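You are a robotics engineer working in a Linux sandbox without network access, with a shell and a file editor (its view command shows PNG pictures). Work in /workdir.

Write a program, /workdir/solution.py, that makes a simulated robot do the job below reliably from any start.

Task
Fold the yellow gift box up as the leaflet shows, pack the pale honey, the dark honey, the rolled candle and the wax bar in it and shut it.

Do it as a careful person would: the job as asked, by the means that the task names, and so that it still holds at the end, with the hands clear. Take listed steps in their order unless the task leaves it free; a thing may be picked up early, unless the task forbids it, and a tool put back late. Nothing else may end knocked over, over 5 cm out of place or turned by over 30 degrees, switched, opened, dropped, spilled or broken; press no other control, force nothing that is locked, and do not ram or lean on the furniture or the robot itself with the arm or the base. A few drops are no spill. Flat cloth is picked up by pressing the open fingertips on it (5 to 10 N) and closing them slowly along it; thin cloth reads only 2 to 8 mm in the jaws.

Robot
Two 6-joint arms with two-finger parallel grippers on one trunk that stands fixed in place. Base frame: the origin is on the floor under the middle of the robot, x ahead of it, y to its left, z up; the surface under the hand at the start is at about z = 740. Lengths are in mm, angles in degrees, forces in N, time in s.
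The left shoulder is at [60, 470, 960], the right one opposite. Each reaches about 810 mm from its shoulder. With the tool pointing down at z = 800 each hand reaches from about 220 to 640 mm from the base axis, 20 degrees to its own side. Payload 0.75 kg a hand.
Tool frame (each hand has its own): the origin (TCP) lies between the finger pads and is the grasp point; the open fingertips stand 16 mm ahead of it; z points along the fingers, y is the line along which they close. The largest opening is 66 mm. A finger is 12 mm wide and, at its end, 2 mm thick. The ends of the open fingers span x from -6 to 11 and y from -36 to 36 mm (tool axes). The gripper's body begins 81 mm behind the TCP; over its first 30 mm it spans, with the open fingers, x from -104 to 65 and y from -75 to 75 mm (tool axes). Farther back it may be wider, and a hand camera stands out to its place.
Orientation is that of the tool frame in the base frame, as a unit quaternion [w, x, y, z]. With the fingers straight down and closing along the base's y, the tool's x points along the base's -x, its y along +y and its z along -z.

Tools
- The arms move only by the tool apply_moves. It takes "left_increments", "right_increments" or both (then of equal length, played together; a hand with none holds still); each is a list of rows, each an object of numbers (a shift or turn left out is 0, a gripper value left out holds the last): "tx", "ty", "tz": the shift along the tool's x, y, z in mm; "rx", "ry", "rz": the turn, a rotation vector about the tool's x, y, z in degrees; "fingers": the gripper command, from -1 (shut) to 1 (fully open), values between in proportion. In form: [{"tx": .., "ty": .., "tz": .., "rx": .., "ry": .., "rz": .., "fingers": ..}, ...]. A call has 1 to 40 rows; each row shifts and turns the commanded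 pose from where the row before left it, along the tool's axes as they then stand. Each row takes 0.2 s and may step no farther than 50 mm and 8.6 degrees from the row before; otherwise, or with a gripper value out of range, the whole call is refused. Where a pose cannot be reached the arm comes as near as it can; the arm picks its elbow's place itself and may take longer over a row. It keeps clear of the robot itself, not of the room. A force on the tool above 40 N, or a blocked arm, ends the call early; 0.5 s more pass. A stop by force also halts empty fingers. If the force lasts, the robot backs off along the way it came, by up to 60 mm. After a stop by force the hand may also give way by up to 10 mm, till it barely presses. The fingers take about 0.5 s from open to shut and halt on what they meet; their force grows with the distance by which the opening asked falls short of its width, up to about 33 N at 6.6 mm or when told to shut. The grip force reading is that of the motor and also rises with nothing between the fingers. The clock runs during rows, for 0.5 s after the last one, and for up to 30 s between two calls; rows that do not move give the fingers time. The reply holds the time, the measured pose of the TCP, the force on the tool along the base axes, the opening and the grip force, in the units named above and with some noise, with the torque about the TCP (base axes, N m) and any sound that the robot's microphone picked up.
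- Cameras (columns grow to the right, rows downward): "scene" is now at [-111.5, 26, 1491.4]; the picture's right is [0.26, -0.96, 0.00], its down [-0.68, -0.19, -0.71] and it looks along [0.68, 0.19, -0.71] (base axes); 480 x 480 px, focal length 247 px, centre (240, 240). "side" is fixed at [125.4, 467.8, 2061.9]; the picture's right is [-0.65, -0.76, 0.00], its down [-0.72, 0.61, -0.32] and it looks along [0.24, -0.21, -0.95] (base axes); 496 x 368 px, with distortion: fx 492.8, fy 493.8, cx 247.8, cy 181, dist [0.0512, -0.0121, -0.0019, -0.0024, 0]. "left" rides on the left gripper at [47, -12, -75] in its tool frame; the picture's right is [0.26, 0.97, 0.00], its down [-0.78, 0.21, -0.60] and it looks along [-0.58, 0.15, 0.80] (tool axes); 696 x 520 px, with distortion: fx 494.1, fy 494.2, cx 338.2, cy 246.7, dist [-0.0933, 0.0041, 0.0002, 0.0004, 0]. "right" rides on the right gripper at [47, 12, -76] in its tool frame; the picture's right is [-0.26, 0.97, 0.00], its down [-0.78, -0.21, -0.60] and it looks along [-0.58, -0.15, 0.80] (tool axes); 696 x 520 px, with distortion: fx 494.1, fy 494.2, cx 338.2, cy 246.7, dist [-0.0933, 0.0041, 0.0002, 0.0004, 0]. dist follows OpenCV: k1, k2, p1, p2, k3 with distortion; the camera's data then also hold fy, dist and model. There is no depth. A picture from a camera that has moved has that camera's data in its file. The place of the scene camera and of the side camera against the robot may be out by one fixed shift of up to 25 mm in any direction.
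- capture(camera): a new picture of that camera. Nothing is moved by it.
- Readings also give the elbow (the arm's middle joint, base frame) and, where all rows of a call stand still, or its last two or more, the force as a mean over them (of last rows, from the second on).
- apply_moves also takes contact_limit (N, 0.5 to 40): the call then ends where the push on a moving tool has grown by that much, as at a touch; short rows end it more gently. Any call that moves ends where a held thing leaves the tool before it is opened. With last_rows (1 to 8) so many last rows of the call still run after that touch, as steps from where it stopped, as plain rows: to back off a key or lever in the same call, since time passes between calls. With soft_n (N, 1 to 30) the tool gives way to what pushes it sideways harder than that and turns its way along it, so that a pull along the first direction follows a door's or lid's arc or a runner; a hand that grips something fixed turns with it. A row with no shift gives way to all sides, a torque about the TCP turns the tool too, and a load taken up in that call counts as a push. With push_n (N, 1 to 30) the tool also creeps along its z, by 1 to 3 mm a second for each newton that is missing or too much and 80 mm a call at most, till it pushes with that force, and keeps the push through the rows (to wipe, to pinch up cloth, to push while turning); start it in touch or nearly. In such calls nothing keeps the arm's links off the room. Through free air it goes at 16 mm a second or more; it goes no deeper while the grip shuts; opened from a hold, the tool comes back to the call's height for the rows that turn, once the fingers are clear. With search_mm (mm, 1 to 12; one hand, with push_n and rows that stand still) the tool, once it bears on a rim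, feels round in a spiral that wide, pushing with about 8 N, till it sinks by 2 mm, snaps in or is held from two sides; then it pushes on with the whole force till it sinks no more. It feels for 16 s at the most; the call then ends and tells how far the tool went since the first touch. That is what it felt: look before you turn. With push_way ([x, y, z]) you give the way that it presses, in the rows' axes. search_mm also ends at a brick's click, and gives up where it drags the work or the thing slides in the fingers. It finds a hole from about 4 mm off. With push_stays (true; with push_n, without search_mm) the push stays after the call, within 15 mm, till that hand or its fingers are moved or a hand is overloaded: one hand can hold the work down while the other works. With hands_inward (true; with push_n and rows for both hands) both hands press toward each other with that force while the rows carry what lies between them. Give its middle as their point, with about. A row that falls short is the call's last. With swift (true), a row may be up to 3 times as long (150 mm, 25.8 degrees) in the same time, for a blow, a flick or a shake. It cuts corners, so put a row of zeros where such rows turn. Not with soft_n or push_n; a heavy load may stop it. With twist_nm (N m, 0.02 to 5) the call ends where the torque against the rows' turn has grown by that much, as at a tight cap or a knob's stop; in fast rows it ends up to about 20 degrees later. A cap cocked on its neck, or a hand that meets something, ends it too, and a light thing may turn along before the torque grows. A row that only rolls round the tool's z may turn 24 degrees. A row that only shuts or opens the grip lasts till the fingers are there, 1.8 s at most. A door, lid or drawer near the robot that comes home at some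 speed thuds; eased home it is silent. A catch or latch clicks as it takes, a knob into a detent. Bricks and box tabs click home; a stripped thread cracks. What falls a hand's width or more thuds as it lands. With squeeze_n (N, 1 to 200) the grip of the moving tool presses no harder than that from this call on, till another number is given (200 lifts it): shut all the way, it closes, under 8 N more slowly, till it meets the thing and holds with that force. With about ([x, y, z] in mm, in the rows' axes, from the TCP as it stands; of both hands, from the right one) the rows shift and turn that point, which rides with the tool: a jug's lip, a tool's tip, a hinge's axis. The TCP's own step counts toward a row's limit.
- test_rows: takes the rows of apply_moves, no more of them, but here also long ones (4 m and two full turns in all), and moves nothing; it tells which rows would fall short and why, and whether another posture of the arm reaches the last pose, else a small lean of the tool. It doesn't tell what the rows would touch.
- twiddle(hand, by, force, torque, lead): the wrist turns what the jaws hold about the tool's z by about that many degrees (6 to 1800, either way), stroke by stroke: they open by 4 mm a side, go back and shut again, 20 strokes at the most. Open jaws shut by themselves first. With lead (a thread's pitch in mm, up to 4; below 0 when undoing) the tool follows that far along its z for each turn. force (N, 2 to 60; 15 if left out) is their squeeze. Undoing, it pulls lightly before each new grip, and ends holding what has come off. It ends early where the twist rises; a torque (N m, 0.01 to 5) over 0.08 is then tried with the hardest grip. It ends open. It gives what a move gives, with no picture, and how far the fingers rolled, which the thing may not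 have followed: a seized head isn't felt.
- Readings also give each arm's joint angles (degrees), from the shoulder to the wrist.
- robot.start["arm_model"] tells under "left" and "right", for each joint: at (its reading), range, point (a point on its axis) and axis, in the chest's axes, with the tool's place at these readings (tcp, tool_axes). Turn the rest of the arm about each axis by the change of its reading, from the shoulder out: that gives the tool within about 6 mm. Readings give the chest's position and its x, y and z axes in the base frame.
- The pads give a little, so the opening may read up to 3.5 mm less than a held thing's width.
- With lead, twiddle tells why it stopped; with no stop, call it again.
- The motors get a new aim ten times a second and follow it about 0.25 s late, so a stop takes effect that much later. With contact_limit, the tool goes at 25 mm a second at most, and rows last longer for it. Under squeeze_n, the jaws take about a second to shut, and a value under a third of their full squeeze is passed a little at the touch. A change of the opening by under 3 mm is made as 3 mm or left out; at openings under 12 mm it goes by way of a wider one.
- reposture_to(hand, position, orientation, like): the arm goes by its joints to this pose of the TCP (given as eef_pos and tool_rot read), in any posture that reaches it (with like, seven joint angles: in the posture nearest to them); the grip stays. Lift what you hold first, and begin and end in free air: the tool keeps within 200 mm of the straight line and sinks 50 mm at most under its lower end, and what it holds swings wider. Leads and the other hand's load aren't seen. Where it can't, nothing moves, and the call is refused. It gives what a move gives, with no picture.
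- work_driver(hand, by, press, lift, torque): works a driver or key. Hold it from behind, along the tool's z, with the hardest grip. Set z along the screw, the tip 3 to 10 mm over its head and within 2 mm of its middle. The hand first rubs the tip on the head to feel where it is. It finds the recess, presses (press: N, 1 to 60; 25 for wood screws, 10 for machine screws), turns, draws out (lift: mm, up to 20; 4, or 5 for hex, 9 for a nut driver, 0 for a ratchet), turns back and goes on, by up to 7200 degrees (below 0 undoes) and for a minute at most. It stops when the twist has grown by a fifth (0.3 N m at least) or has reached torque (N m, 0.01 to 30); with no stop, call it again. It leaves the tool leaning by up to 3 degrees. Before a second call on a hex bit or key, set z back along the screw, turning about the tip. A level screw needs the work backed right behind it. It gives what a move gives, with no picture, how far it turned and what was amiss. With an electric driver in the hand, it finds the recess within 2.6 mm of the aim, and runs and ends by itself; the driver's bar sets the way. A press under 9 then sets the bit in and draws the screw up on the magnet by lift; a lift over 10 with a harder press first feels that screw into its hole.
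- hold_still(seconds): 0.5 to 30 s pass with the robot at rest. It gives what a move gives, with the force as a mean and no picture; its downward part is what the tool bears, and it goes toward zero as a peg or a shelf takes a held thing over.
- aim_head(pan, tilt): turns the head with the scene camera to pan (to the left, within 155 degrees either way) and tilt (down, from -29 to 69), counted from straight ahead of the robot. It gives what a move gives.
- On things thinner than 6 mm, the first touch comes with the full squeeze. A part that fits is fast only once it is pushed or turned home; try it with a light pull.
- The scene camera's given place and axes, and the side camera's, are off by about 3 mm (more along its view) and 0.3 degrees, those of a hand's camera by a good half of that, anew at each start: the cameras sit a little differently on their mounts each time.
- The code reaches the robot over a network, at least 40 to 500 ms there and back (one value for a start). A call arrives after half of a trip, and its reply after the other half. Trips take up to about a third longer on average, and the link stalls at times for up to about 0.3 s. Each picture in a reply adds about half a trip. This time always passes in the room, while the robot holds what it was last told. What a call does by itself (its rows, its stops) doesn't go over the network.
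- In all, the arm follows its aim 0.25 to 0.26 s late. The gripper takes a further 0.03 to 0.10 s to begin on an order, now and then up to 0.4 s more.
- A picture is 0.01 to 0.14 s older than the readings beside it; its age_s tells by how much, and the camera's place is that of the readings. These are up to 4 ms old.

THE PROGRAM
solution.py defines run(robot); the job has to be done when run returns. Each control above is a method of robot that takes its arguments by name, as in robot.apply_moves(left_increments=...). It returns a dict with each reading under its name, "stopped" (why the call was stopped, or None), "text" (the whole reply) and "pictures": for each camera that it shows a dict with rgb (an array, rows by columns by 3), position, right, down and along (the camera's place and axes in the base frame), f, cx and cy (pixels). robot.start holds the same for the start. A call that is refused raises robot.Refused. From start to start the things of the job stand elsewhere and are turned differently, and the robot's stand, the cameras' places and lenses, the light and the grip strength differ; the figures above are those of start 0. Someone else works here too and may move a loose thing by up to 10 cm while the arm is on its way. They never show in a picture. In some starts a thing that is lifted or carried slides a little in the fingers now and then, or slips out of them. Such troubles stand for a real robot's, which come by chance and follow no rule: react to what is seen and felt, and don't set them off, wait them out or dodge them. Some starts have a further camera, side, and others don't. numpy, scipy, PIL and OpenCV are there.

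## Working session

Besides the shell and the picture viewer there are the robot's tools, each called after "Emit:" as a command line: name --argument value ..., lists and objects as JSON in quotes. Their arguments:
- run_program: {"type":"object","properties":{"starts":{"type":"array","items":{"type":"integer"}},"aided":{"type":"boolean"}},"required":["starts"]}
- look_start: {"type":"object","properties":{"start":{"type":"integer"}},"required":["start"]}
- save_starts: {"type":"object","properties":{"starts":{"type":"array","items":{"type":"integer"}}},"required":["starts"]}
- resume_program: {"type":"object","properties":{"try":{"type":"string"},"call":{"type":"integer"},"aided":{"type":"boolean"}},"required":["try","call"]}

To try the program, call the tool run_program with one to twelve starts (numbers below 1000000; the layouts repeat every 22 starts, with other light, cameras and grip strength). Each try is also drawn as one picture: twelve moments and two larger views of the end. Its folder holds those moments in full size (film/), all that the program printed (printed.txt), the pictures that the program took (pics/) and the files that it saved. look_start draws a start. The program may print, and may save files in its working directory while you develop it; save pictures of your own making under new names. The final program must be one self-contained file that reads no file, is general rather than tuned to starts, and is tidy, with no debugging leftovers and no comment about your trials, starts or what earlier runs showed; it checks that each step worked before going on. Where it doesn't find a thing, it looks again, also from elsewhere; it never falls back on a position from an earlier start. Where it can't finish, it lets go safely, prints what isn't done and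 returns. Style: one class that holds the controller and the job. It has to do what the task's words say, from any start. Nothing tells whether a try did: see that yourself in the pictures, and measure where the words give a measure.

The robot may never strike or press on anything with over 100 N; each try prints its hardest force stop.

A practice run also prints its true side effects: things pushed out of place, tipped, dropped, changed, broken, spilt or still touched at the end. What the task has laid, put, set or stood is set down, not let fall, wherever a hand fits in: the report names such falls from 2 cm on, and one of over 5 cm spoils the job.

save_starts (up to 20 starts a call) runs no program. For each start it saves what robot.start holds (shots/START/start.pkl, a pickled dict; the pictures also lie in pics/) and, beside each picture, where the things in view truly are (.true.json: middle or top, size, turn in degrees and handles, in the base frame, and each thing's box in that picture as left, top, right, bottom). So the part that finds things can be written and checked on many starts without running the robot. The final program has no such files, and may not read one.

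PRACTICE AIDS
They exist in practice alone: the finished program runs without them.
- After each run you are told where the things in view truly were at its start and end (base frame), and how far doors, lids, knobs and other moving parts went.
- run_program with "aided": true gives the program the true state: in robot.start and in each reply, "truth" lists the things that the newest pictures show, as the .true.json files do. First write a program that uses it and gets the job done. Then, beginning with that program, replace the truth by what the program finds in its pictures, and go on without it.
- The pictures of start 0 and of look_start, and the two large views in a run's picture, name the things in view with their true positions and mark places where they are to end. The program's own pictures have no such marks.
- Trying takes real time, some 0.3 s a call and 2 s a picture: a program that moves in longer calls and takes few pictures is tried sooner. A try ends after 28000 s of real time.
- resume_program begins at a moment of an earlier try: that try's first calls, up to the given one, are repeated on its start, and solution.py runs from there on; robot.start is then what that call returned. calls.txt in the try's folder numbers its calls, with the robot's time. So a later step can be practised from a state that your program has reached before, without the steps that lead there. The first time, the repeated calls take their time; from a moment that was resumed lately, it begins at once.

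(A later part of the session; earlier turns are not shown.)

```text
truly, parts that move: yellow gift box right outer wall turns from 90 (shut) to 0 (open) degrees: -0 at the start, -0 to 90.4 on the way, 89.6 at the end; yellow gift box right inner wall turns from 90 (shut) to 0 (open) degrees: 0 at the start, -0.3 to 108 on the way, 86.4 at the end; yellow gift box right wall top turns from 90 (shut) to 0 (open) degrees: 0 at the start, -0.2 to 99.7 on the way, 93 at the end; yellow gift box right front ear turns from 90 (shut) to 0 (open) degrees: -0 at the start, -12.4 to 147.3 on the way, 89.5 at the end; yellow gift box right back ear turns from 90 (shut) to 0 (open) degrees: 0 at the start, -12.7 to 161.1 on the way, 89.5 at the end; yellow gift box front wall turns from 90 (shut) to 0 (open) degrees: 0 at the start, 0 to 148 on the way, 89.3 at the end; yellow gift box back wall turns from 90 (shut) to 0 (open) degrees: -0 at the start, -0.7 to 147.7 on the way, 91.2 at the end; yellow gift box right lid wing turns from 90 (shut) to 0 (open) degrees: 0 at the start, 0 to 159.4 on the way, 90.8 at the end

start 45: the program ran to its end; ended at 1471 s after 585 calls; force stops 0; side effects: none; picture: runs/114_start45/film.png
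truly, at the start (base frame, mm): yellow gift box middle [453.0, 288.0, 741.0], turned -70.0 degrees; pale honey middle [541.0, -100.0, 767.0], turned 132.0 degrees; yellow gift box inside top [457.0, 289.0, 743.0], turned -70.0 degrees; dark honey middle [487.0, -41.0, 767.0], turned 132.0 degrees; rolled candle middle [615.0, -33.0, 765.0], turned 132.0 degrees; wax bar middle [561.0, 27.0, 758.0], turned -138.0 degrees; yellow gift box front wall middle [371.0, 258.0, 741.0], turned to 0.0 degrees (shut 90.0, open 0.0); yellow gift box right front ear middle [411.0, 150.0, 741.0], turned to -0.0 degrees (shut 90.0, open 0.0); yellow gift box left front ear middle [333.0, 367.0, 741.0], turned to -0.0 degrees (shut 90.0, open 0.0); honey gift fittings board middle [551.0, -37.0, 744.0], turned 132.0 degrees; yellow gift box right outer wall middle [496.0, 170.0, 741.0], turned to -0.0 degrees (shut 90.0, open 0.0); yellow gift box left outer wall middle [411.0, 405.0, 741.0], turned to -0.0 degrees (shut 90.0, open 0.0); yellow gift box right wall top middle [508.0, 137.0, 741.0], turned to 0.0 degrees (shut 90.0, open 0.0); yellow gift box back wall middle [536.0, 318.0, 741.0], turned to -0.0 degrees (shut 90.0, open 0.0); yellow gift box left wall top middle [399.0, 438.0, 741.0], turned to 0.0 degrees (shut 90.0, open 0.0); yellow gift box right inner wall middle [519.0, 105.0, 741.0], turned to 0.0 degrees (shut 90.0, open 0.0)
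truly, at the end (base frame, mm): yellow gift box middle [460.0, 263.0, 741.0], turned -62.0 degrees; pale honey middle [504.0, 237.0, 762.0], turned -147.0 degrees; yellow gift box inside top [463.0, 264.0, 743.0], turned -62.0 degrees; dark honey middle [476.0, 280.0, 762.0], turned -148.0 degrees; rolled candle middle [460.0, 242.0, 760.0], turned -143.0 degrees; wax bar middle [436.0, 302.0, 753.0], turned 28.0 degrees; yellow gift box left wall top middle [418.0, 343.0, 804.0], turned to 93.0 degrees (shut 90.0, open 0.0); yellow gift box lid middle [460.0, 263.0, 803.0], turned to 90.6 degrees (shut 90.0, open 0.0); yellow gift box left lid wing middle [423.0, 335.0, 780.0], turned to 92.2 degrees (shut 90.0, open 0.0); yellow gift box left front ear middle [390.0, 328.0, 772.0], turned to 89.5 degrees (shut 90.0, open 0.0); yellow gift box left outer wall middle [417.0, 346.0, 773.0], turned to 89.6 degrees (shut 90.0, open 0.0); yellow gift box left inner wall middle [420.0, 339.0, 773.0], turned to 86.4 degrees (shut 90.0, open 0.0); yellow gift box tuck flap middle [412.0, 238.0, 773.0], turned to 89.1 degrees (shut 90.0, open 0.0); yellow gift box front wall middle [409.0, 236.0, 773.0], turned to 89.2 degrees (shut 90.0, open 0.0); yellow gift box left back ear middle [446.0, 357.0, 771.0], turned to 89.5 degrees (shut 90.0, open 0.0); yellow gift box right wall top middle [502.0, 183.0, 804.0], turned to 93.8 degrees (shut 90.0, open 0.0)
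truly, parts that move: yellow gift box front wall turns from 90 (shut) to 0 (open) degrees: 0 at the start, -0.4 to 148.5 on the way, 89.2 at the end; yellow gift box right front ear turns from 90 (shut) to 0 (open) degrees: -0 at the start, -12.9 to 157.2 on the way, 89.5 at the end; yellow gift box left front ear turns from 90 (shut) to 0 (open) degrees: -0 at the start, -27.4 to 152.5 on the way, 89.5 at the end; yellow gift box right outer wall turns from 90 (shut) to 0 (open) degrees: -0 at the start, -0 to 90.4 on the way, 89.6 at the end; yellow gift box left outer wall turns from 90 (shut) to 0 (open) degrees: -0 at the start, -0 to 90.4 on the way, 89.6 at the end; yellow gift box right wall top turns from 90 (shut) to 0 (open) degrees: 0 at the start, 0 to 99.8 on the way, 93.8 at the end; yellow gift box back wall turns from 90 (shut) to 0 (open) degrees: -0 at the start, -0 to 148.4 on the way, 91.2 at the end; yellow gift box left wall top turns from 90 (shut) to 0 (open) degrees: 0 at the start, 0 to 99.3 on the way, 93 at the end

start 51: the program ran to its end; ended at 1129 s after 541 calls; force stops 0; side effects: none; picture: runs/114_start51/film.png
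truly, at the start (base frame, mm): yellow gift box middle [424.0, 284.0, 741.0], turned -112.0 degrees; pale honey middle [380.0, -136.0, 767.0], turned 44.0 degrees; yellow gift box inside top [428.0, 283.0, 743.0], turned -112.0 degrees; dark honey middle [437.0, -80.0, 767.0], turned 44.0 degrees; rolled candle middle [449.0, -208.0, 765.0], turned 44.0 degrees; wax bar middle [507.0, -152.0, 758.0], turned 134.0 degrees; honey gift fittings board middle [443.0, -144.0, 744.0], turned 44.0 degrees; yellow gift box right wall top middle [365.0, 136.0, 741.0], turned to 0.0 degrees (shut 90.0, open 0.0); yellow gift box right front ear middle [301.0, 209.0, 741.0], turned to -0.0 degrees (shut 90.0, open 0.0); yellow gift box right inner wall middle [352.0, 104.0, 741.0], turned to 0.0 degrees (shut 90.0, open 0.0); yellow gift box right outer wall middle [378.0, 168.0, 741.0], turned to -0.0 degrees (shut 90.0, open 0.0); yellow gift box right back ear middle [462.0, 145.0, 741.0], turned to 0.0 degrees (shut 90.0, open 0.0); yellow gift box front wall middle [343.0, 317.0, 741.0], turned to 0.0 degrees (shut 90.0, open 0.0); yellow gift box back wall middle [506.0, 251.0, 741.0], turned to -0.0 degrees (shut 90.0, open 0.0); yellow gift box right lid wing middle [547.0, 121.0, 741.0], turned to 0.0 degrees (shut 90.0, open 0.0); yellow gift box left front ear middle [386.0, 423.0, 741.0], turned to -0.0 degrees (shut 90.0, open 0.0)
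truly, at the end (base frame, mm): yellow gift box middle [437.0, 265.0, 741.0], turned -59.0 degrees; pale honey middle [488.0, 233.0, 762.0], turned 140.0 degrees; yellow gift box inside top [440.0, 268.0, 743.0], turned -59.0 degrees; dark honey middle [451.0, 288.0, 762.0], turned 134.0 degrees; rolled candle middle [436.0, 246.0, 760.0], turned -149.0 degrees; wax bar middle [411.0, 303.0, 753.0], turned -148.0 degrees; yellow gift box left wall top middle [390.0, 342.0, 804.0], turned to 93.6 degrees (shut 90.0, open 0.0); yellow gift box lid middle [437.0, 266.0, 803.0], turned to 90.5 degrees (shut 90.0, open 0.0); yellow gift box left lid wing middle [395.0, 335.0, 780.0], turned to 91.1 degrees (shut 90.0, open 0.0); yellow gift box left front ear middle [363.0, 326.0, 772.0], turned to 89.5 degrees (shut 90.0, open 0.0); yellow gift box left outer wall middle [388.0, 345.0, 773.0], turned to 89.6 degrees (shut 90.0, open 0.0); yellow gift box left inner wall middle [392.0, 339.0, 773.0], turned to 85.7 degrees (shut 90.0, open 0.0); yellow gift box left back ear middle [416.0, 358.0, 771.0], turned to 89.5 degrees (shut 90.0, open 0.0); yellow gift box tuck flap middle [391.0, 237.0, 773.0], turned to 89.1 degrees (shut 90.0, open 0.0); yellow gift box front wall middle [388.0, 236.0, 773.0], turned to 89.2 degrees (shut 90.0, open 0.0); yellow gift box right wall top middle [484.0, 188.0, 804.0], turned to 93.7 degrees (shut 90.0, open 0.0)
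truly, parts that move: yellow gift box right wall top turns from 90 (shut) to 0 (open) degrees: 0 at the start, -0.1 to 99.5 on the way, 93.7 at the end; yellow gift box right front ear turns from 90 (shut) to 0 (open) degrees: -0 at the start, -9.7 to 150.9 on the way, 89.5 at the end; yellow gift box right inner wall turns from 90 (shut) to 0 (open) degrees: 0 at the start, -0.4 to 109.2 on the way, 85.6 at the end; yellow gift box right outer wall turns from 90 (shut) to 0 (open) degrees: -0 at the start, -0 to 90.4 on the way, 89.6 at the end; yellow gift box right back ear turns from 90 (shut) to 0 (open) degrees: 0 at the start, -10.6 to 163.2 on the way, 89.5 at the end; yellow gift box front wall turns from 90 (shut) to 0 (open) degrees: 0 at the start, -0.3 to 146.4 on the way, 89.2 at the end; yellow gift box back wall turns from 90 (shut) to 0 (open) degrees: -0 at the start, -0 to 146.5 on the way, 91.2 at the end; yellow gift box right lid wing turns from 90 (shut) to 0 (open) degrees: 0 at the start, 0 to 160.1 on the way, 91.1 at the end

start 52: the program ran to its end; ended at 213 s after 86 calls; force stops 0; side effects: none; picture: runs/114_start52/film.png
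truly, at the start (base frame, mm): yellow gift box middle [294.0, 208.0, 741.0], turned -104.0 degrees; pale honey middle [323.0, -226.0, 767.0], turned 141.0 degrees; yellow gift box inside top [298.0, 207.0, 743.0], turned -104.0 degrees; dark honey middle [261.0, -176.0, 767.0], turned 141.0 degrees; rolled candle middle [386.0, -149.0, 765.0], turned 141.0 degrees; wax bar middle [324.0, -98.0, 758.0], turned -129.0 degrees; yellow gift box back wall middle [379.0, 187.0, 741.0], turned to -0.0 degrees (shut 90.0, open 0.0); honey gift fittings board middle [324.0, -162.0, 744.0], turned 141.0 degrees; yellow gift box lid middle [463.0, 167.0, 741.0], turned to -0.0 degrees (shut 90.0, open 0.0); yellow gift box right back ear middle [351.0, 76.0, 741.0], turned to 0.0 degrees (shut 90.0, open 0.0); yellow gift box left back ear middle [405.0, 300.0, 741.0], turned to 0.0 degrees (shut 90.0, open 0.0); yellow gift box right lid wing middle [439.0, 65.0, 741.0], turned to 0.0 degrees (shut 90.0, open 0.0); yellow gift box left lid wing middle [488.0, 269.0, 741.0], turned to 0.0 degrees (shut 90.0, open 0.0); yellow gift box right outer wall middle [264.0, 87.0, 741.0], turned to -0.0 degrees (shut 90.0, open 0.0); yellow gift box left outer wall middle [323.0, 330.0, 741.0], turned to -0.0 degrees (shut 90.0, open 0.0); yellow gift box tuck flap middle [544.0, 148.0, 741.0], turned to -0.0 degrees (shut 90.0, open 0.0)
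truly, at the end (base frame, mm): yellow gift box middle [398.0, 259.0, 743.0], turned -117.0 degrees; pale honey middle [323.0, -226.0, 767.0], turned 141.0 degrees; yellow gift box inside top [402.0, 257.0, 744.0], turned -117.0 degrees; dark honey middle [261.0, -176.0, 767.0], turned 141.0 degrees; rolled candle middle [386.0, -149.0, 765.0], turned 141.0 degrees; wax bar middle [324.0, -98.0, 758.0], turned -129.0 degrees; yellow gift box tuck flap middle [483.0, 218.0, 940.0], turned to -0.0 degrees (shut 90.0, open 0.0); yellow gift box lid middle [469.0, 224.0, 859.0], turned to 0.3 degrees (shut 90.0, open 0.0); yellow gift box left lid wing middle [517.0, 318.0, 858.0], turned to 1.3 degrees (shut 90.0, open 0.0); yellow gift box right lid wing middle [421.0, 131.0, 860.0], turned to 0.1 degrees (shut 90.0, open 0.0); yellow gift box front wall middle [320.0, 299.0, 743.0], turned to -0.0 degrees (shut 90.0, open 0.0); yellow gift box left front ear middle [374.0, 401.0, 742.0], turned to 0.9 degrees (shut 90.0, open 0.0); yellow gift box back wall middle [454.0, 231.0, 774.0], turned to 79.0 degrees (shut 90.0, open 0.0); yellow gift box right front ear middle [268.0, 197.0, 744.0], turned to 0.0 degrees (shut 90.0, open 0.0); yellow gift box left outer wall middle [456.0, 370.0, 742.0], turned to 0.7 degrees (shut 90.0, open 0.0); yellow gift box left back ear middle [510.0, 331.0, 770.0], turned to -8.9 degrees (shut 90.0, open 0.0)
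truly, parts that move: yellow gift box back wall turns from 90 (shut) to 0 (open) degrees: -0 at the start, -0 to 148.2 on the way, 79 at the end; yellow gift box lid turns from 90 (shut) to 0 (open) degrees: -0 at the start, -0.1 to 1.4 on the way, 0.3 at the end; yellow gift box right back ear turns from 90 (shut) to 0 (open) degrees: 0 at the start, 0 to 0 on the way, 0 at the end; yellow gift box left back ear turns from 90 (shut) to 0 (open) degrees: 0 at the start, -42.5 to 55.7 on the way, -8.9 at the end; yellow gift box right lid wing turns from 90 (shut) to 0 (open) degrees: 0 at the start, 0 to 0.4 on the way, 0.1 at the end; yellow gift box left lid wing turns from 90 (shut) to 0 (open) degrees: 0 at the start, -0.3 to 2.6 on the way, 1.3 at the end; yellow gift box right outer wall turns from 90 (shut) to 0 (open) degrees: -0 at the start, -0 to -0 on the way, -0 at the end; yellow gift box left outer wall turns from 90 (shut) to 0 (open) degrees: -0 at the start, -0.7 to 2.1 on the way, 0.7 at the end

start 54: the program ran to its end; ended at 1347 s after 576 calls; force stops 0; side effects: none; picture: runs/114_start54/film.png
truly, at the start (base frame, mm): yellow gift box middle [414.0, 263.0, 741.0], turned -83.0 degrees; pale honey middle [378.0, -225.0, 767.0], turned 167.0 degrees; yellow gift box inside top [418.0, 264.0, 743.0], turned -83.0 degrees; dark honey middle [300.0, -207.0, 767.0], turned 167.0 degrees; rolled candle middle [401.0, -128.0, 765.0], turned 167.0 degrees; wax bar middle [323.0, -110.0, 758.0], turned -103.0 degrees; honey gift fittings board middle [350.0, -168.0, 744.0], turned 167.0 degrees; yellow gift box right front ear middle [342.0, 138.0, 741.0], turned to -0.0 degrees (shut 90.0, open 0.0); yellow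 gift box right outer wall middle [429.0, 139.0, 741.0], turned to -0.0 degrees (shut 90.0, open 0.0); yellow gift box front wall middle [327.0, 252.0, 741.0], turned to 0.0 degrees (shut 90.0, open 0.0); yellow gift box right wall top middle [434.0, 105.0, 741.0], turned to 0.0 degrees (shut 90.0, open 0.0); yellow gift box right inner wall middle [438.0, 71.0, 741.0], turned to 0.0 degrees (shut 90.0, open 0.0); yellow gift box right back ear middle [514.0, 160.0, 741.0], turned to 0.0 degrees (shut 90.0, open 0.0); yellow gift box back wall middle [501.0, 274.0, 741.0], turned to -0.0 degrees (shut 90.0, open 0.0); yellow gift box left front ear middle [313.0, 366.0, 741.0], turned to -0.0 degrees (shut 90.0, open 0.0); yellow gift box left outer wall middle [398.0, 387.0, 741.0], turned to -0.0 degrees (shut 90.0, open 0.0)
truly, at the end (base frame, mm): yellow gift box middle [454.0, 260.0, 741.0], turned -64.0 degrees; pale honey middle [493.0, 229.0, 762.0], turned -35.0 degrees; yellow gift box inside top [457.0, 262.0, 743.0], turned -64.0 degrees; dark honey middle [471.0, 280.0, 762.0], turned 24.0 degrees; rolled candle middle [456.0, 241.0, 760.0], turned -158.0 degrees; wax bar middle [429.0, 299.0, 753.0], turned 28.0 degrees; yellow gift box left wall top middle [414.0, 341.0, 805.0], turned to 82.8 degrees (shut 90.0, open 0.0); yellow gift box lid middle [454.0, 260.0, 803.0], turned to 91.0 degrees (shut 90.0, open 0.0); yellow gift box left front ear middle [386.0, 327.0, 772.0], turned to 89.5 degrees (shut 90.0, open 0.0); yellow gift box left lid wing middle [419.0, 333.0, 779.0], turned to 91.4 degrees (shut 90.0, open 0.0); yellow gift box left inner wall middle [416.0, 338.0, 774.0], turned to 96.5 degrees (shut 90.0, open 0.0); yellow gift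 box left outer wall middle [413.0, 344.0, 773.0], turned to 89.6 degrees (shut 90.0, open 0.0); yellow gift box front wall middle [402.0, 235.0, 773.0], turned to 89.3 degrees (shut 90.0, open 0.0); yellow gift box tuck flap middle [405.0, 236.0, 773.0], turned to 88.6 degrees (shut 90.0, open 0.0); yellow gift box left back ear middle [442.0, 354.0, 771.0], turned to 89.5 degrees (shut 90.0, open 0.0); yellow gift box right wall top middle [493.0, 179.0, 805.0], turned to 82.6 degrees (shut 90.0, open 0.0)
truly, parts that move: yellow gift box right front ear turns from 90 (shut) to 0 (open) degrees: -0 at the start, -11.4 to 156.5 on the way, 89.5 at the end; yellow gift box right outer wall turns from 90 (shut) to 0 (open) degrees: -0 at the start, -0 to 90.4 on the way, 89.6 at the end; yellow gift box front wall turns from 90 (shut) to 0 (open) degrees: 0 at the start, -0.1 to 147.3 on the way, 89.3 at the end; yellow gift box right wall top turns from 90 (shut) to 0 (open) degrees: 0 at the start, -0.1 to 99.8 on the way, 82.6 at the end; yellow gift box right inner wall turns from 90 (shut) to 0 (open) degrees: 0 at the start, -0.1 to 109.6 on the way, 96.7 at the end; yellow gift box right back ear turns from 90 (shut) to 0 (open) degrees: 0 at the start, -12.8 to 140.4 on the way, 89.5 at the end; yellow gift box back wall turns from 90 (shut) to 0 (open) degrees: -0 at the start, -0 to 147.6 on the way, 91.1 at the end; yellow gift box left front ear turns from 90 (shut) to 0 (open) degrees: -0 at the start, -24.2 to 151.8 on the way, 89.5 at the end

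start 55: the program ran to its end; ended at 1314 s after 587 calls; force stops 0; side effects: none; picture: runs/114_start55/film.png
truly, at the start (base frame, mm): yellow gift box middle [353.0, 105.0, 741.0], turned -113.0 degrees; pale honey middle [261.0, -206.0, 767.0], turned 21.0 degrees; yellow gift box inside top [357.0, 103.0, 743.0], turned -113.0 degrees; dark honey middle [335.0, -177.0, 767.0], turned 21.0 degrees; rolled candle middle [297.0, -299.0, 765.0], turned 21.0 degrees; wax bar middle [372.0, -270.0, 758.0], turned 111.0 degrees; honey gift fittings board middle [316.0, -238.0, 744.0], turned 21.0 degrees; yellow gift box right outer wall middle [305.0, -10.0, 741.0], turned to -0.0 degrees (shut 90.0, open 0.0); yellow gift box right wall top middle [292.0, -43.0, 741.0], turned to 0.0 degrees (shut 90.0, open 0.0); yellow gift box right front ear middle [229.0, 32.0, 741.0], turned to -0.0 degrees (shut 90.0, open 0.0); yellow gift box right inner wall middle [278.0, -74.0, 741.0], turned to 0.0 degrees (shut 90.0, open 0.0); yellow gift box right back ear middle [389.0, -34.0, 741.0], turned to 0.0 degrees (shut 90.0, open 0.0); yellow gift box front wall middle [272.0, 139.0, 741.0], turned to 0.0 degrees (shut 90.0, open 0.0); yellow gift box back wall middle [434.0, 71.0, 741.0], turned to -0.0 degrees (shut 90.0, open 0.0); yellow gift box right lid wing middle [474.0, -59.0, 741.0], turned to 0.0 degrees (shut 90.0, open 0.0); yellow gift box lid middle [514.0, 38.0, 741.0], turned to -0.0 degrees (shut 90.0, open 0.0)
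truly, at the end (base frame, mm): yellow gift box middle [438.0, 265.0, 741.0], turned -60.0 degrees; pale honey middle [481.0, 236.0, 762.0], turned -35.0 degrees; yellow gift box inside top [442.0, 267.0, 743.0], turned -60.0 degrees; dark honey middle [453.0, 283.0, 762.0], turned -81.0 degrees; rolled candle middle [435.0, 244.0, 760.0], turned 47.0 degrees; wax bar middle [414.0, 302.0, 753.0], turned -150.0 degrees; yellow gift box left wall top middle [393.0, 343.0, 804.0], turned to 93.1 degrees (shut 90.0, open 0.0); yellow gift box lid middle [438.0, 265.0, 804.0], turned to 89.1 degrees (shut 90.0, open 0.0); yellow gift box left lid wing middle [397.0, 335.0, 781.0], turned to 91.5 degrees (shut 90.0, open 0.0); yellow gift box left front ear middle [365.0, 326.0, 772.0], turned to 89.5 degrees (shut 90.0, open 0.0); yellow gift box left outer wall middle [391.0, 345.0, 773.0], turned to 89.6 degrees (shut 90.0, open 0.0); yellow gift box left inner wall middle [395.0, 339.0, 773.0], turned to 86.3 degrees (shut 90.0, open 0.0); yellow gift box tuck flap middle [392.0, 237.0, 776.0], turned to 90.5 degrees (shut 90.0, open 0.0); yellow gift box front wall middle [389.0, 236.0, 773.0], turned to 89.2 degrees (shut 90.0, open 0.0); yellow gift box left back ear middle [419.0, 358.0, 771.0], turned to 89.5 degrees (shut 90.0, open 0.0); yellow gift box right wall top middle [484.0, 187.0, 804.0], turned to 93.2 degrees (shut 90.0, open 0.0)
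truly, parts that move: yellow gift box right outer wall turns from 90 (shut) to 0 (open) degrees: -0 at the start, -0 to 90.4 on the way, 89.6 at the end; yellow gift box right wall top turns from 90 (shut) to 0 (open) degrees: 0 at the start, -0.2 to 99.7 on the way, 93.2 at the end; yellow gift box right front ear turns from 90 (shut) to 0 (open) degrees: -0 at the start, -12.3 to 154 on the way, 89.5 at the end; yellow gift box right inner wall turns from 90 (shut) to 0 (open) degrees: 0 at the start, -0.1 to 99.3 on the way, 86.2 at the end; yellow gift box right back ear turns from 90 (shut) to 0 (open) degrees: 0 at the start, -13.4 to 135.6 on the way, 89.5 at the end; yellow gift box front wall turns from 90 (shut) to 0 (open) degrees: 0 at the start, -0.1 to 147.8 on the way, 89.2 at the end; yellow gift box back wall turns from 90 (shut) to 0 (open) degrees: -0 at the start, -0 to 148.4 on the way, 91.2 at the end; yellow gift box right lid wing turns from 90 (shut) to 0 (open) degrees: 0 at the start, 0 to 158.3 on the way, 91 at the end

start 56: the program ran to its end; ended at 1212 s after 574 calls; force stops 0; side effects: none; picture: runs/114_start56/film.png
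truly, at the start (base frame, mm): yellow gift box middle [378.0, 288.0, 741.0], turned -119.0 degrees; pale honey middle [481.0, -50.0, 767.0], turned -45.0 degrees; yellow gift box inside top [381.0, 286.0, 743.0], turned -119.0 degrees; dark honey middle [538.0, -107.0, 767.0], turned -45.0 degrees; rolled candle middle [410.0, -120.0, 765.0], turned -45.0 degrees; wax bar middle [466.0, -177.0, 758.0], turned 45.0 degrees; yellow gift box left back ear middle [509.0, 347.0, 741.0], turned to 0.0 degrees (shut 90.0, open 0.0); yellow gift box left outer wall middle [438.0, 398.0, 741.0], turned to -0.0 degrees (shut 90.0, open 0.0); yellow gift box back wall middle [455.0, 246.0, 741.0], turned to -0.0 degrees (shut 90.0, open 0.0); yellow gift box left wall top middle [455.0, 428.0, 741.0], turned to 0.0 degrees (shut 90.0, open 0.0); yellow gift box left lid wing middle [582.0, 296.0, 741.0], turned to 0.0 degrees (shut 90.0, open 0.0); yellow gift box left inner wall middle [472.0, 458.0, 741.0], turned to 0.0 degrees (shut 90.0, open 0.0); yellow gift box lid middle [530.0, 204.0, 741.0], turned to -0.0 degrees (shut 90.0, open 0.0); yellow gift box left front ear middle [358.0, 431.0, 741.0], turned to -0.0 degrees (shut 90.0, open 0.0); honey gift fittings board middle [474.0, -113.0, 744.0], turned -45.0 degrees; yellow gift box front wall middle [301.0, 331.0, 741.0], turned to 0.0 degrees (shut 90.0, open 0.0)
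truly, at the end (base frame, mm): yellow gift box middle [450.0, 261.0, 741.0], turned -59.0 degrees; pale honey middle [493.0, 236.0, 762.0], turned 32.0 degrees; yellow gift box inside top [454.0, 263.0, 743.0], turned -59.0 degrees; dark honey middle [463.0, 280.0, 762.0], turned 119.0 degrees; wax bar middle [422.0, 300.0, 753.0], turned -148.0 degrees; yellow gift box left wall top middle [404.0, 339.0, 804.0], turned to 93.2 degrees (shut 90.0, open 0.0); yellow gift box lid middle [451.0, 261.0, 802.0], turned to 91.1 degrees (shut 90.0, open 0.0); yellow gift box left front ear middle [377.0, 322.0, 772.0], turned to 89.5 degrees (shut 90.0, open 0.0); yellow gift box left lid wing middle [409.0, 332.0, 779.0], turned to 91.0 degrees (shut 90.0, open 0.0); yellow gift box left outer wall middle [402.0, 342.0, 773.0], turned to 89.6 degrees (shut 90.0, open 0.0); yellow gift box left inner wall middle [406.0, 335.0, 773.0], turned to 86.2 degrees (shut 90.0, open 0.0); yellow gift box left back ear middle [431.0, 354.0, 771.0], turned to 89.5 degrees (shut 90.0, open 0.0); yellow gift box front wall middle [402.0, 232.0, 773.0], turned to 89.2 degrees (shut 90.0, open 0.0); yellow gift box tuck flap middle [404.0, 234.0, 772.0], turned to 88.5 degrees (shut 90.0, open 0.0); yellow gift box right wall top middle [497.0, 184.0, 804.0], turned to 93.1 degrees (shut 90.0, open 0.0); yellow gift box back wall middle [498.0, 290.0, 773.0], turned to 91.2 degrees (shut 90.0, open 0.0)
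truly, parts that move: yellow gift box left back ear turns from 90 (shut) to 0 (open) degrees: 0 at the start, -27.8 to 161.5 on the way, 89.5 at the end; yellow gift box left outer wall turns from 90 (shut) to 0 (open) degrees: -0 at the start, -0 to 90.4 on the way, 89.6 at the end; yellow gift box back wall turns from 90 (shut) to 0 (open) degrees: -0 at the start, -0.1 to 148.6 on the way, 91.2 at the end; yellow gift box left wall top turns from 90 (shut) to 0 (open) degrees: 0 at the start, 0 to 97.8 on the way, 93.2 at the end; yellow gift box left lid wing turns from 90 (shut) to 0 (open) degrees: 0 at the start, 0 to 159.6 on the way, 91 at the end; yellow gift box left inner wall turns from 90 (shut) to 0 (open) degrees: 0 at the start, 0 to 109.2 on the way, 86.2 at the end; yellow gift box lid turns from 90 (shut) to 0 (open) degrees: -0 at the start, -10 to 91.1 on the way, 91.1 at the end; yellow gift box left front ear turns from 90 (shut) to 0 (open) degrees: -0 at the start, -25.6 to 146 on the way, 89.5 at the end

start 60: the program ran to its end; ended at 1186 s after 519 calls; force stops 0; side effects: none; picture: runs/114_start60/film.png
truly, at the start (base frame, mm): yellow gift box middle [364.0, 250.0, 741.0], turned -49.0 degrees; pale honey middle [561.0, -34.0, 767.0], turned -94.0 degrees; yellow gift box inside top [367.0, 253.0, 743.0], turned -49.0 degrees; dark honey middle [555.0, -114.0, 767.0], turned -94.0 degrees; rolled candle middle [461.0, -26.0, 765.0], turned -94.0 degrees; wax bar middle [455.0, -106.0, 758.0], turned -4.0 degrees; yellow gift box back wall middle [430.0, 308.0, 741.0], turned to -0.0 degrees (shut 90.0, open 0.0); yellow gift box right outer wall middle [445.0, 156.0, 741.0], turned to -0.0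 degrees (shut 90.0, open 0.0); yellow gift box front wall middle [297.0, 193.0, 741.0], turned to 0.0 degrees (shut 90.0, open 0.0); honey gift fittings board middle [508.0, -70.0, 744.0], turned -94.0 degrees; yellow gift box right back ear middle [504.0, 220.0, 741.0], turned to 0.0 degrees (shut 90.0, open 0.0); yellow gift box right front ear middle [373.0, 107.0, 741.0], turned to -0.0 degrees (shut 90.0, open 0.0); yellow gift box right wall top middle [468.0, 129.0, 741.0], turned to 0.0 degrees (shut 90.0, open 0.0); yellow gift box left outer wall middle [282.0, 345.0, 741.0], turned to -0.0 degrees (shut 90.0, open 0.0); yellow gift box left back ear middle [354.0, 394.0, 741.0], turned to 0.0 degrees (shut 90.0, open 0.0); yellow gift box lid middle [496.0, 364.0, 741.0], turned to -0.0 degrees (shut 90.0, open 0.0)
truly, at the end (base frame, mm): yellow gift box middle [414.0, 402.0, 741.0], turned -94.0 degrees; pale honey middle [436.0, 349.0, 762.0], turned -93.0 degrees; yellow gift box inside top [418.0, 402.0, 743.0], turned -94.0 degrees; dark honey middle [434.0, 401.0, 762.0], turned -9.0 degrees; rolled candle middle [405.0, 266.0, 757.0], turned -30.0 degrees; wax bar middle [455.0, -106.0, 758.0], turned -4.0 degrees; yellow gift box tuck flap middle [470.0, 398.0, 942.0], turned to -0.0 degrees (shut 90.0, open 0.0); yellow gift box lid middle [470.0, 398.0, 859.0], turned to 0.2 degrees (shut 90.0, open 0.0); yellow gift box right lid wing middle [463.0, 293.0, 860.0], turned to 0.3 degrees (shut 90.0, open 0.0); yellow gift box right wall top middle [408.0, 312.0, 804.0], turned to 91.8 degrees (shut 90.0, open 0.0); yellow gift box front wall middle [357.0, 406.0, 773.0], turned to 89.4 degrees (shut 90.0, open 0.0); yellow gift box left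 lid wing middle [478.0, 503.0, 860.0], turned to 0.4 degrees (shut 90.0, open 0.0); yellow gift box right front ear middle [376.0, 314.0, 772.0], turned to 89.5 degrees (shut 90.0, open 0.0); yellow gift box left wall top middle [420.0, 492.0, 804.0], turned to 93.1 degrees (shut 90.0, open 0.0); yellow gift box right inner wall middle [408.0, 316.0, 773.0], turned to 87.5 degrees (shut 90.0, open 0.0); yellow gift box right outer wall middle [407.0, 309.0, 773.0], turned to 89.6 degrees (shut 90.0, open 0.0)
truly, parts that move: yellow gift box back wall turns from 90 (shut) to 0 (open) degrees: -0 at the start, -0 to 148 on the way, 89.8 at the end; yellow gift box right outer wall turns from 90 (shut) to 0 (open) degrees: -0 at the start, -0 to 90.4 on the way, 89.6 at the end; yellow gift box front wall turns from 90 (shut) to 0 (open) degrees: 0 at the start, 0 to 148.3 on the way, 89.4 at the end; yellow gift box right back ear turns from 90 (shut) to 0 (open) degrees: 0 at the start, -13 to 140.7 on the way, 89.5 at the end; yellow gift box right front ear turns from 90 (shut) to 0 (open) degrees: -0 at the start, -12.8 to 154.7 on the way, 89.5 at the end; yellow gift box right wall top turns from 90 (shut) to 0 (open) degrees: 0 at the start, 0 to 99.7 on the way, 91.8 at the end; yellow gift box left outer wall turns from 90 (shut) to 0 (open) degrees: -0 at the start, -0 to 90.4 on the way, 89.6 at the end; yellow gift box left back ear turns from 90 (shut) to 0 (open) degrees: 0 at the start, -26.7 to 160.4 on the way, 89.5 at the end
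```

```bash
cd /workdir && ./keep 114; ./sm 114
```

```text
== 114_start20: #418 step23 pack['wax bar'] t=970
FAIL pack ('wax bar',) the right hand can't get at the wax bar
FAIL pack ('wax bar',) the left hand can't get at the wax bar
FAIL pack ('wax bar',) the right hand can't get at the wax bar
HALT the right hand can't get at the wax bar
== 114_start21: #602 END t=1288 479
FAIL pack ('wax bar',) the fingers missed the wax bar
== 114_start44: #577 END t=1197 402
== 114_start45: #585 END t=1470 459
== 114_start51: #541 END t=1128 403
== 114_start52: #40 step2 raise_wall[1] t=76
FAIL raise_wall (1,) the crease back stands at 75 degrees only
HALT ['ValueError: zero-size array to reduction operation maximum which has no identity', 'return umr_maximum(a, axis, None, out, keepdims, initial, w
== 114_start54: #576 END t=1346 453
== 114_start55: #587 END t=1313 628
== 114_start56: #574 END t=1212 431
== 114_start60: #473 step22 pack['rolled candle'] t=1090
FAIL raise_wall (-1,) the crease ('front ear', 1) stands at 13 degrees only
FAIL raise_wall (-1,) the crease ('front ear', 1) stands at 14 degrees only
FAIL pack ('rolled candle',) the box isn't seen as it should be
HALT the box isn't seen as it should be
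```

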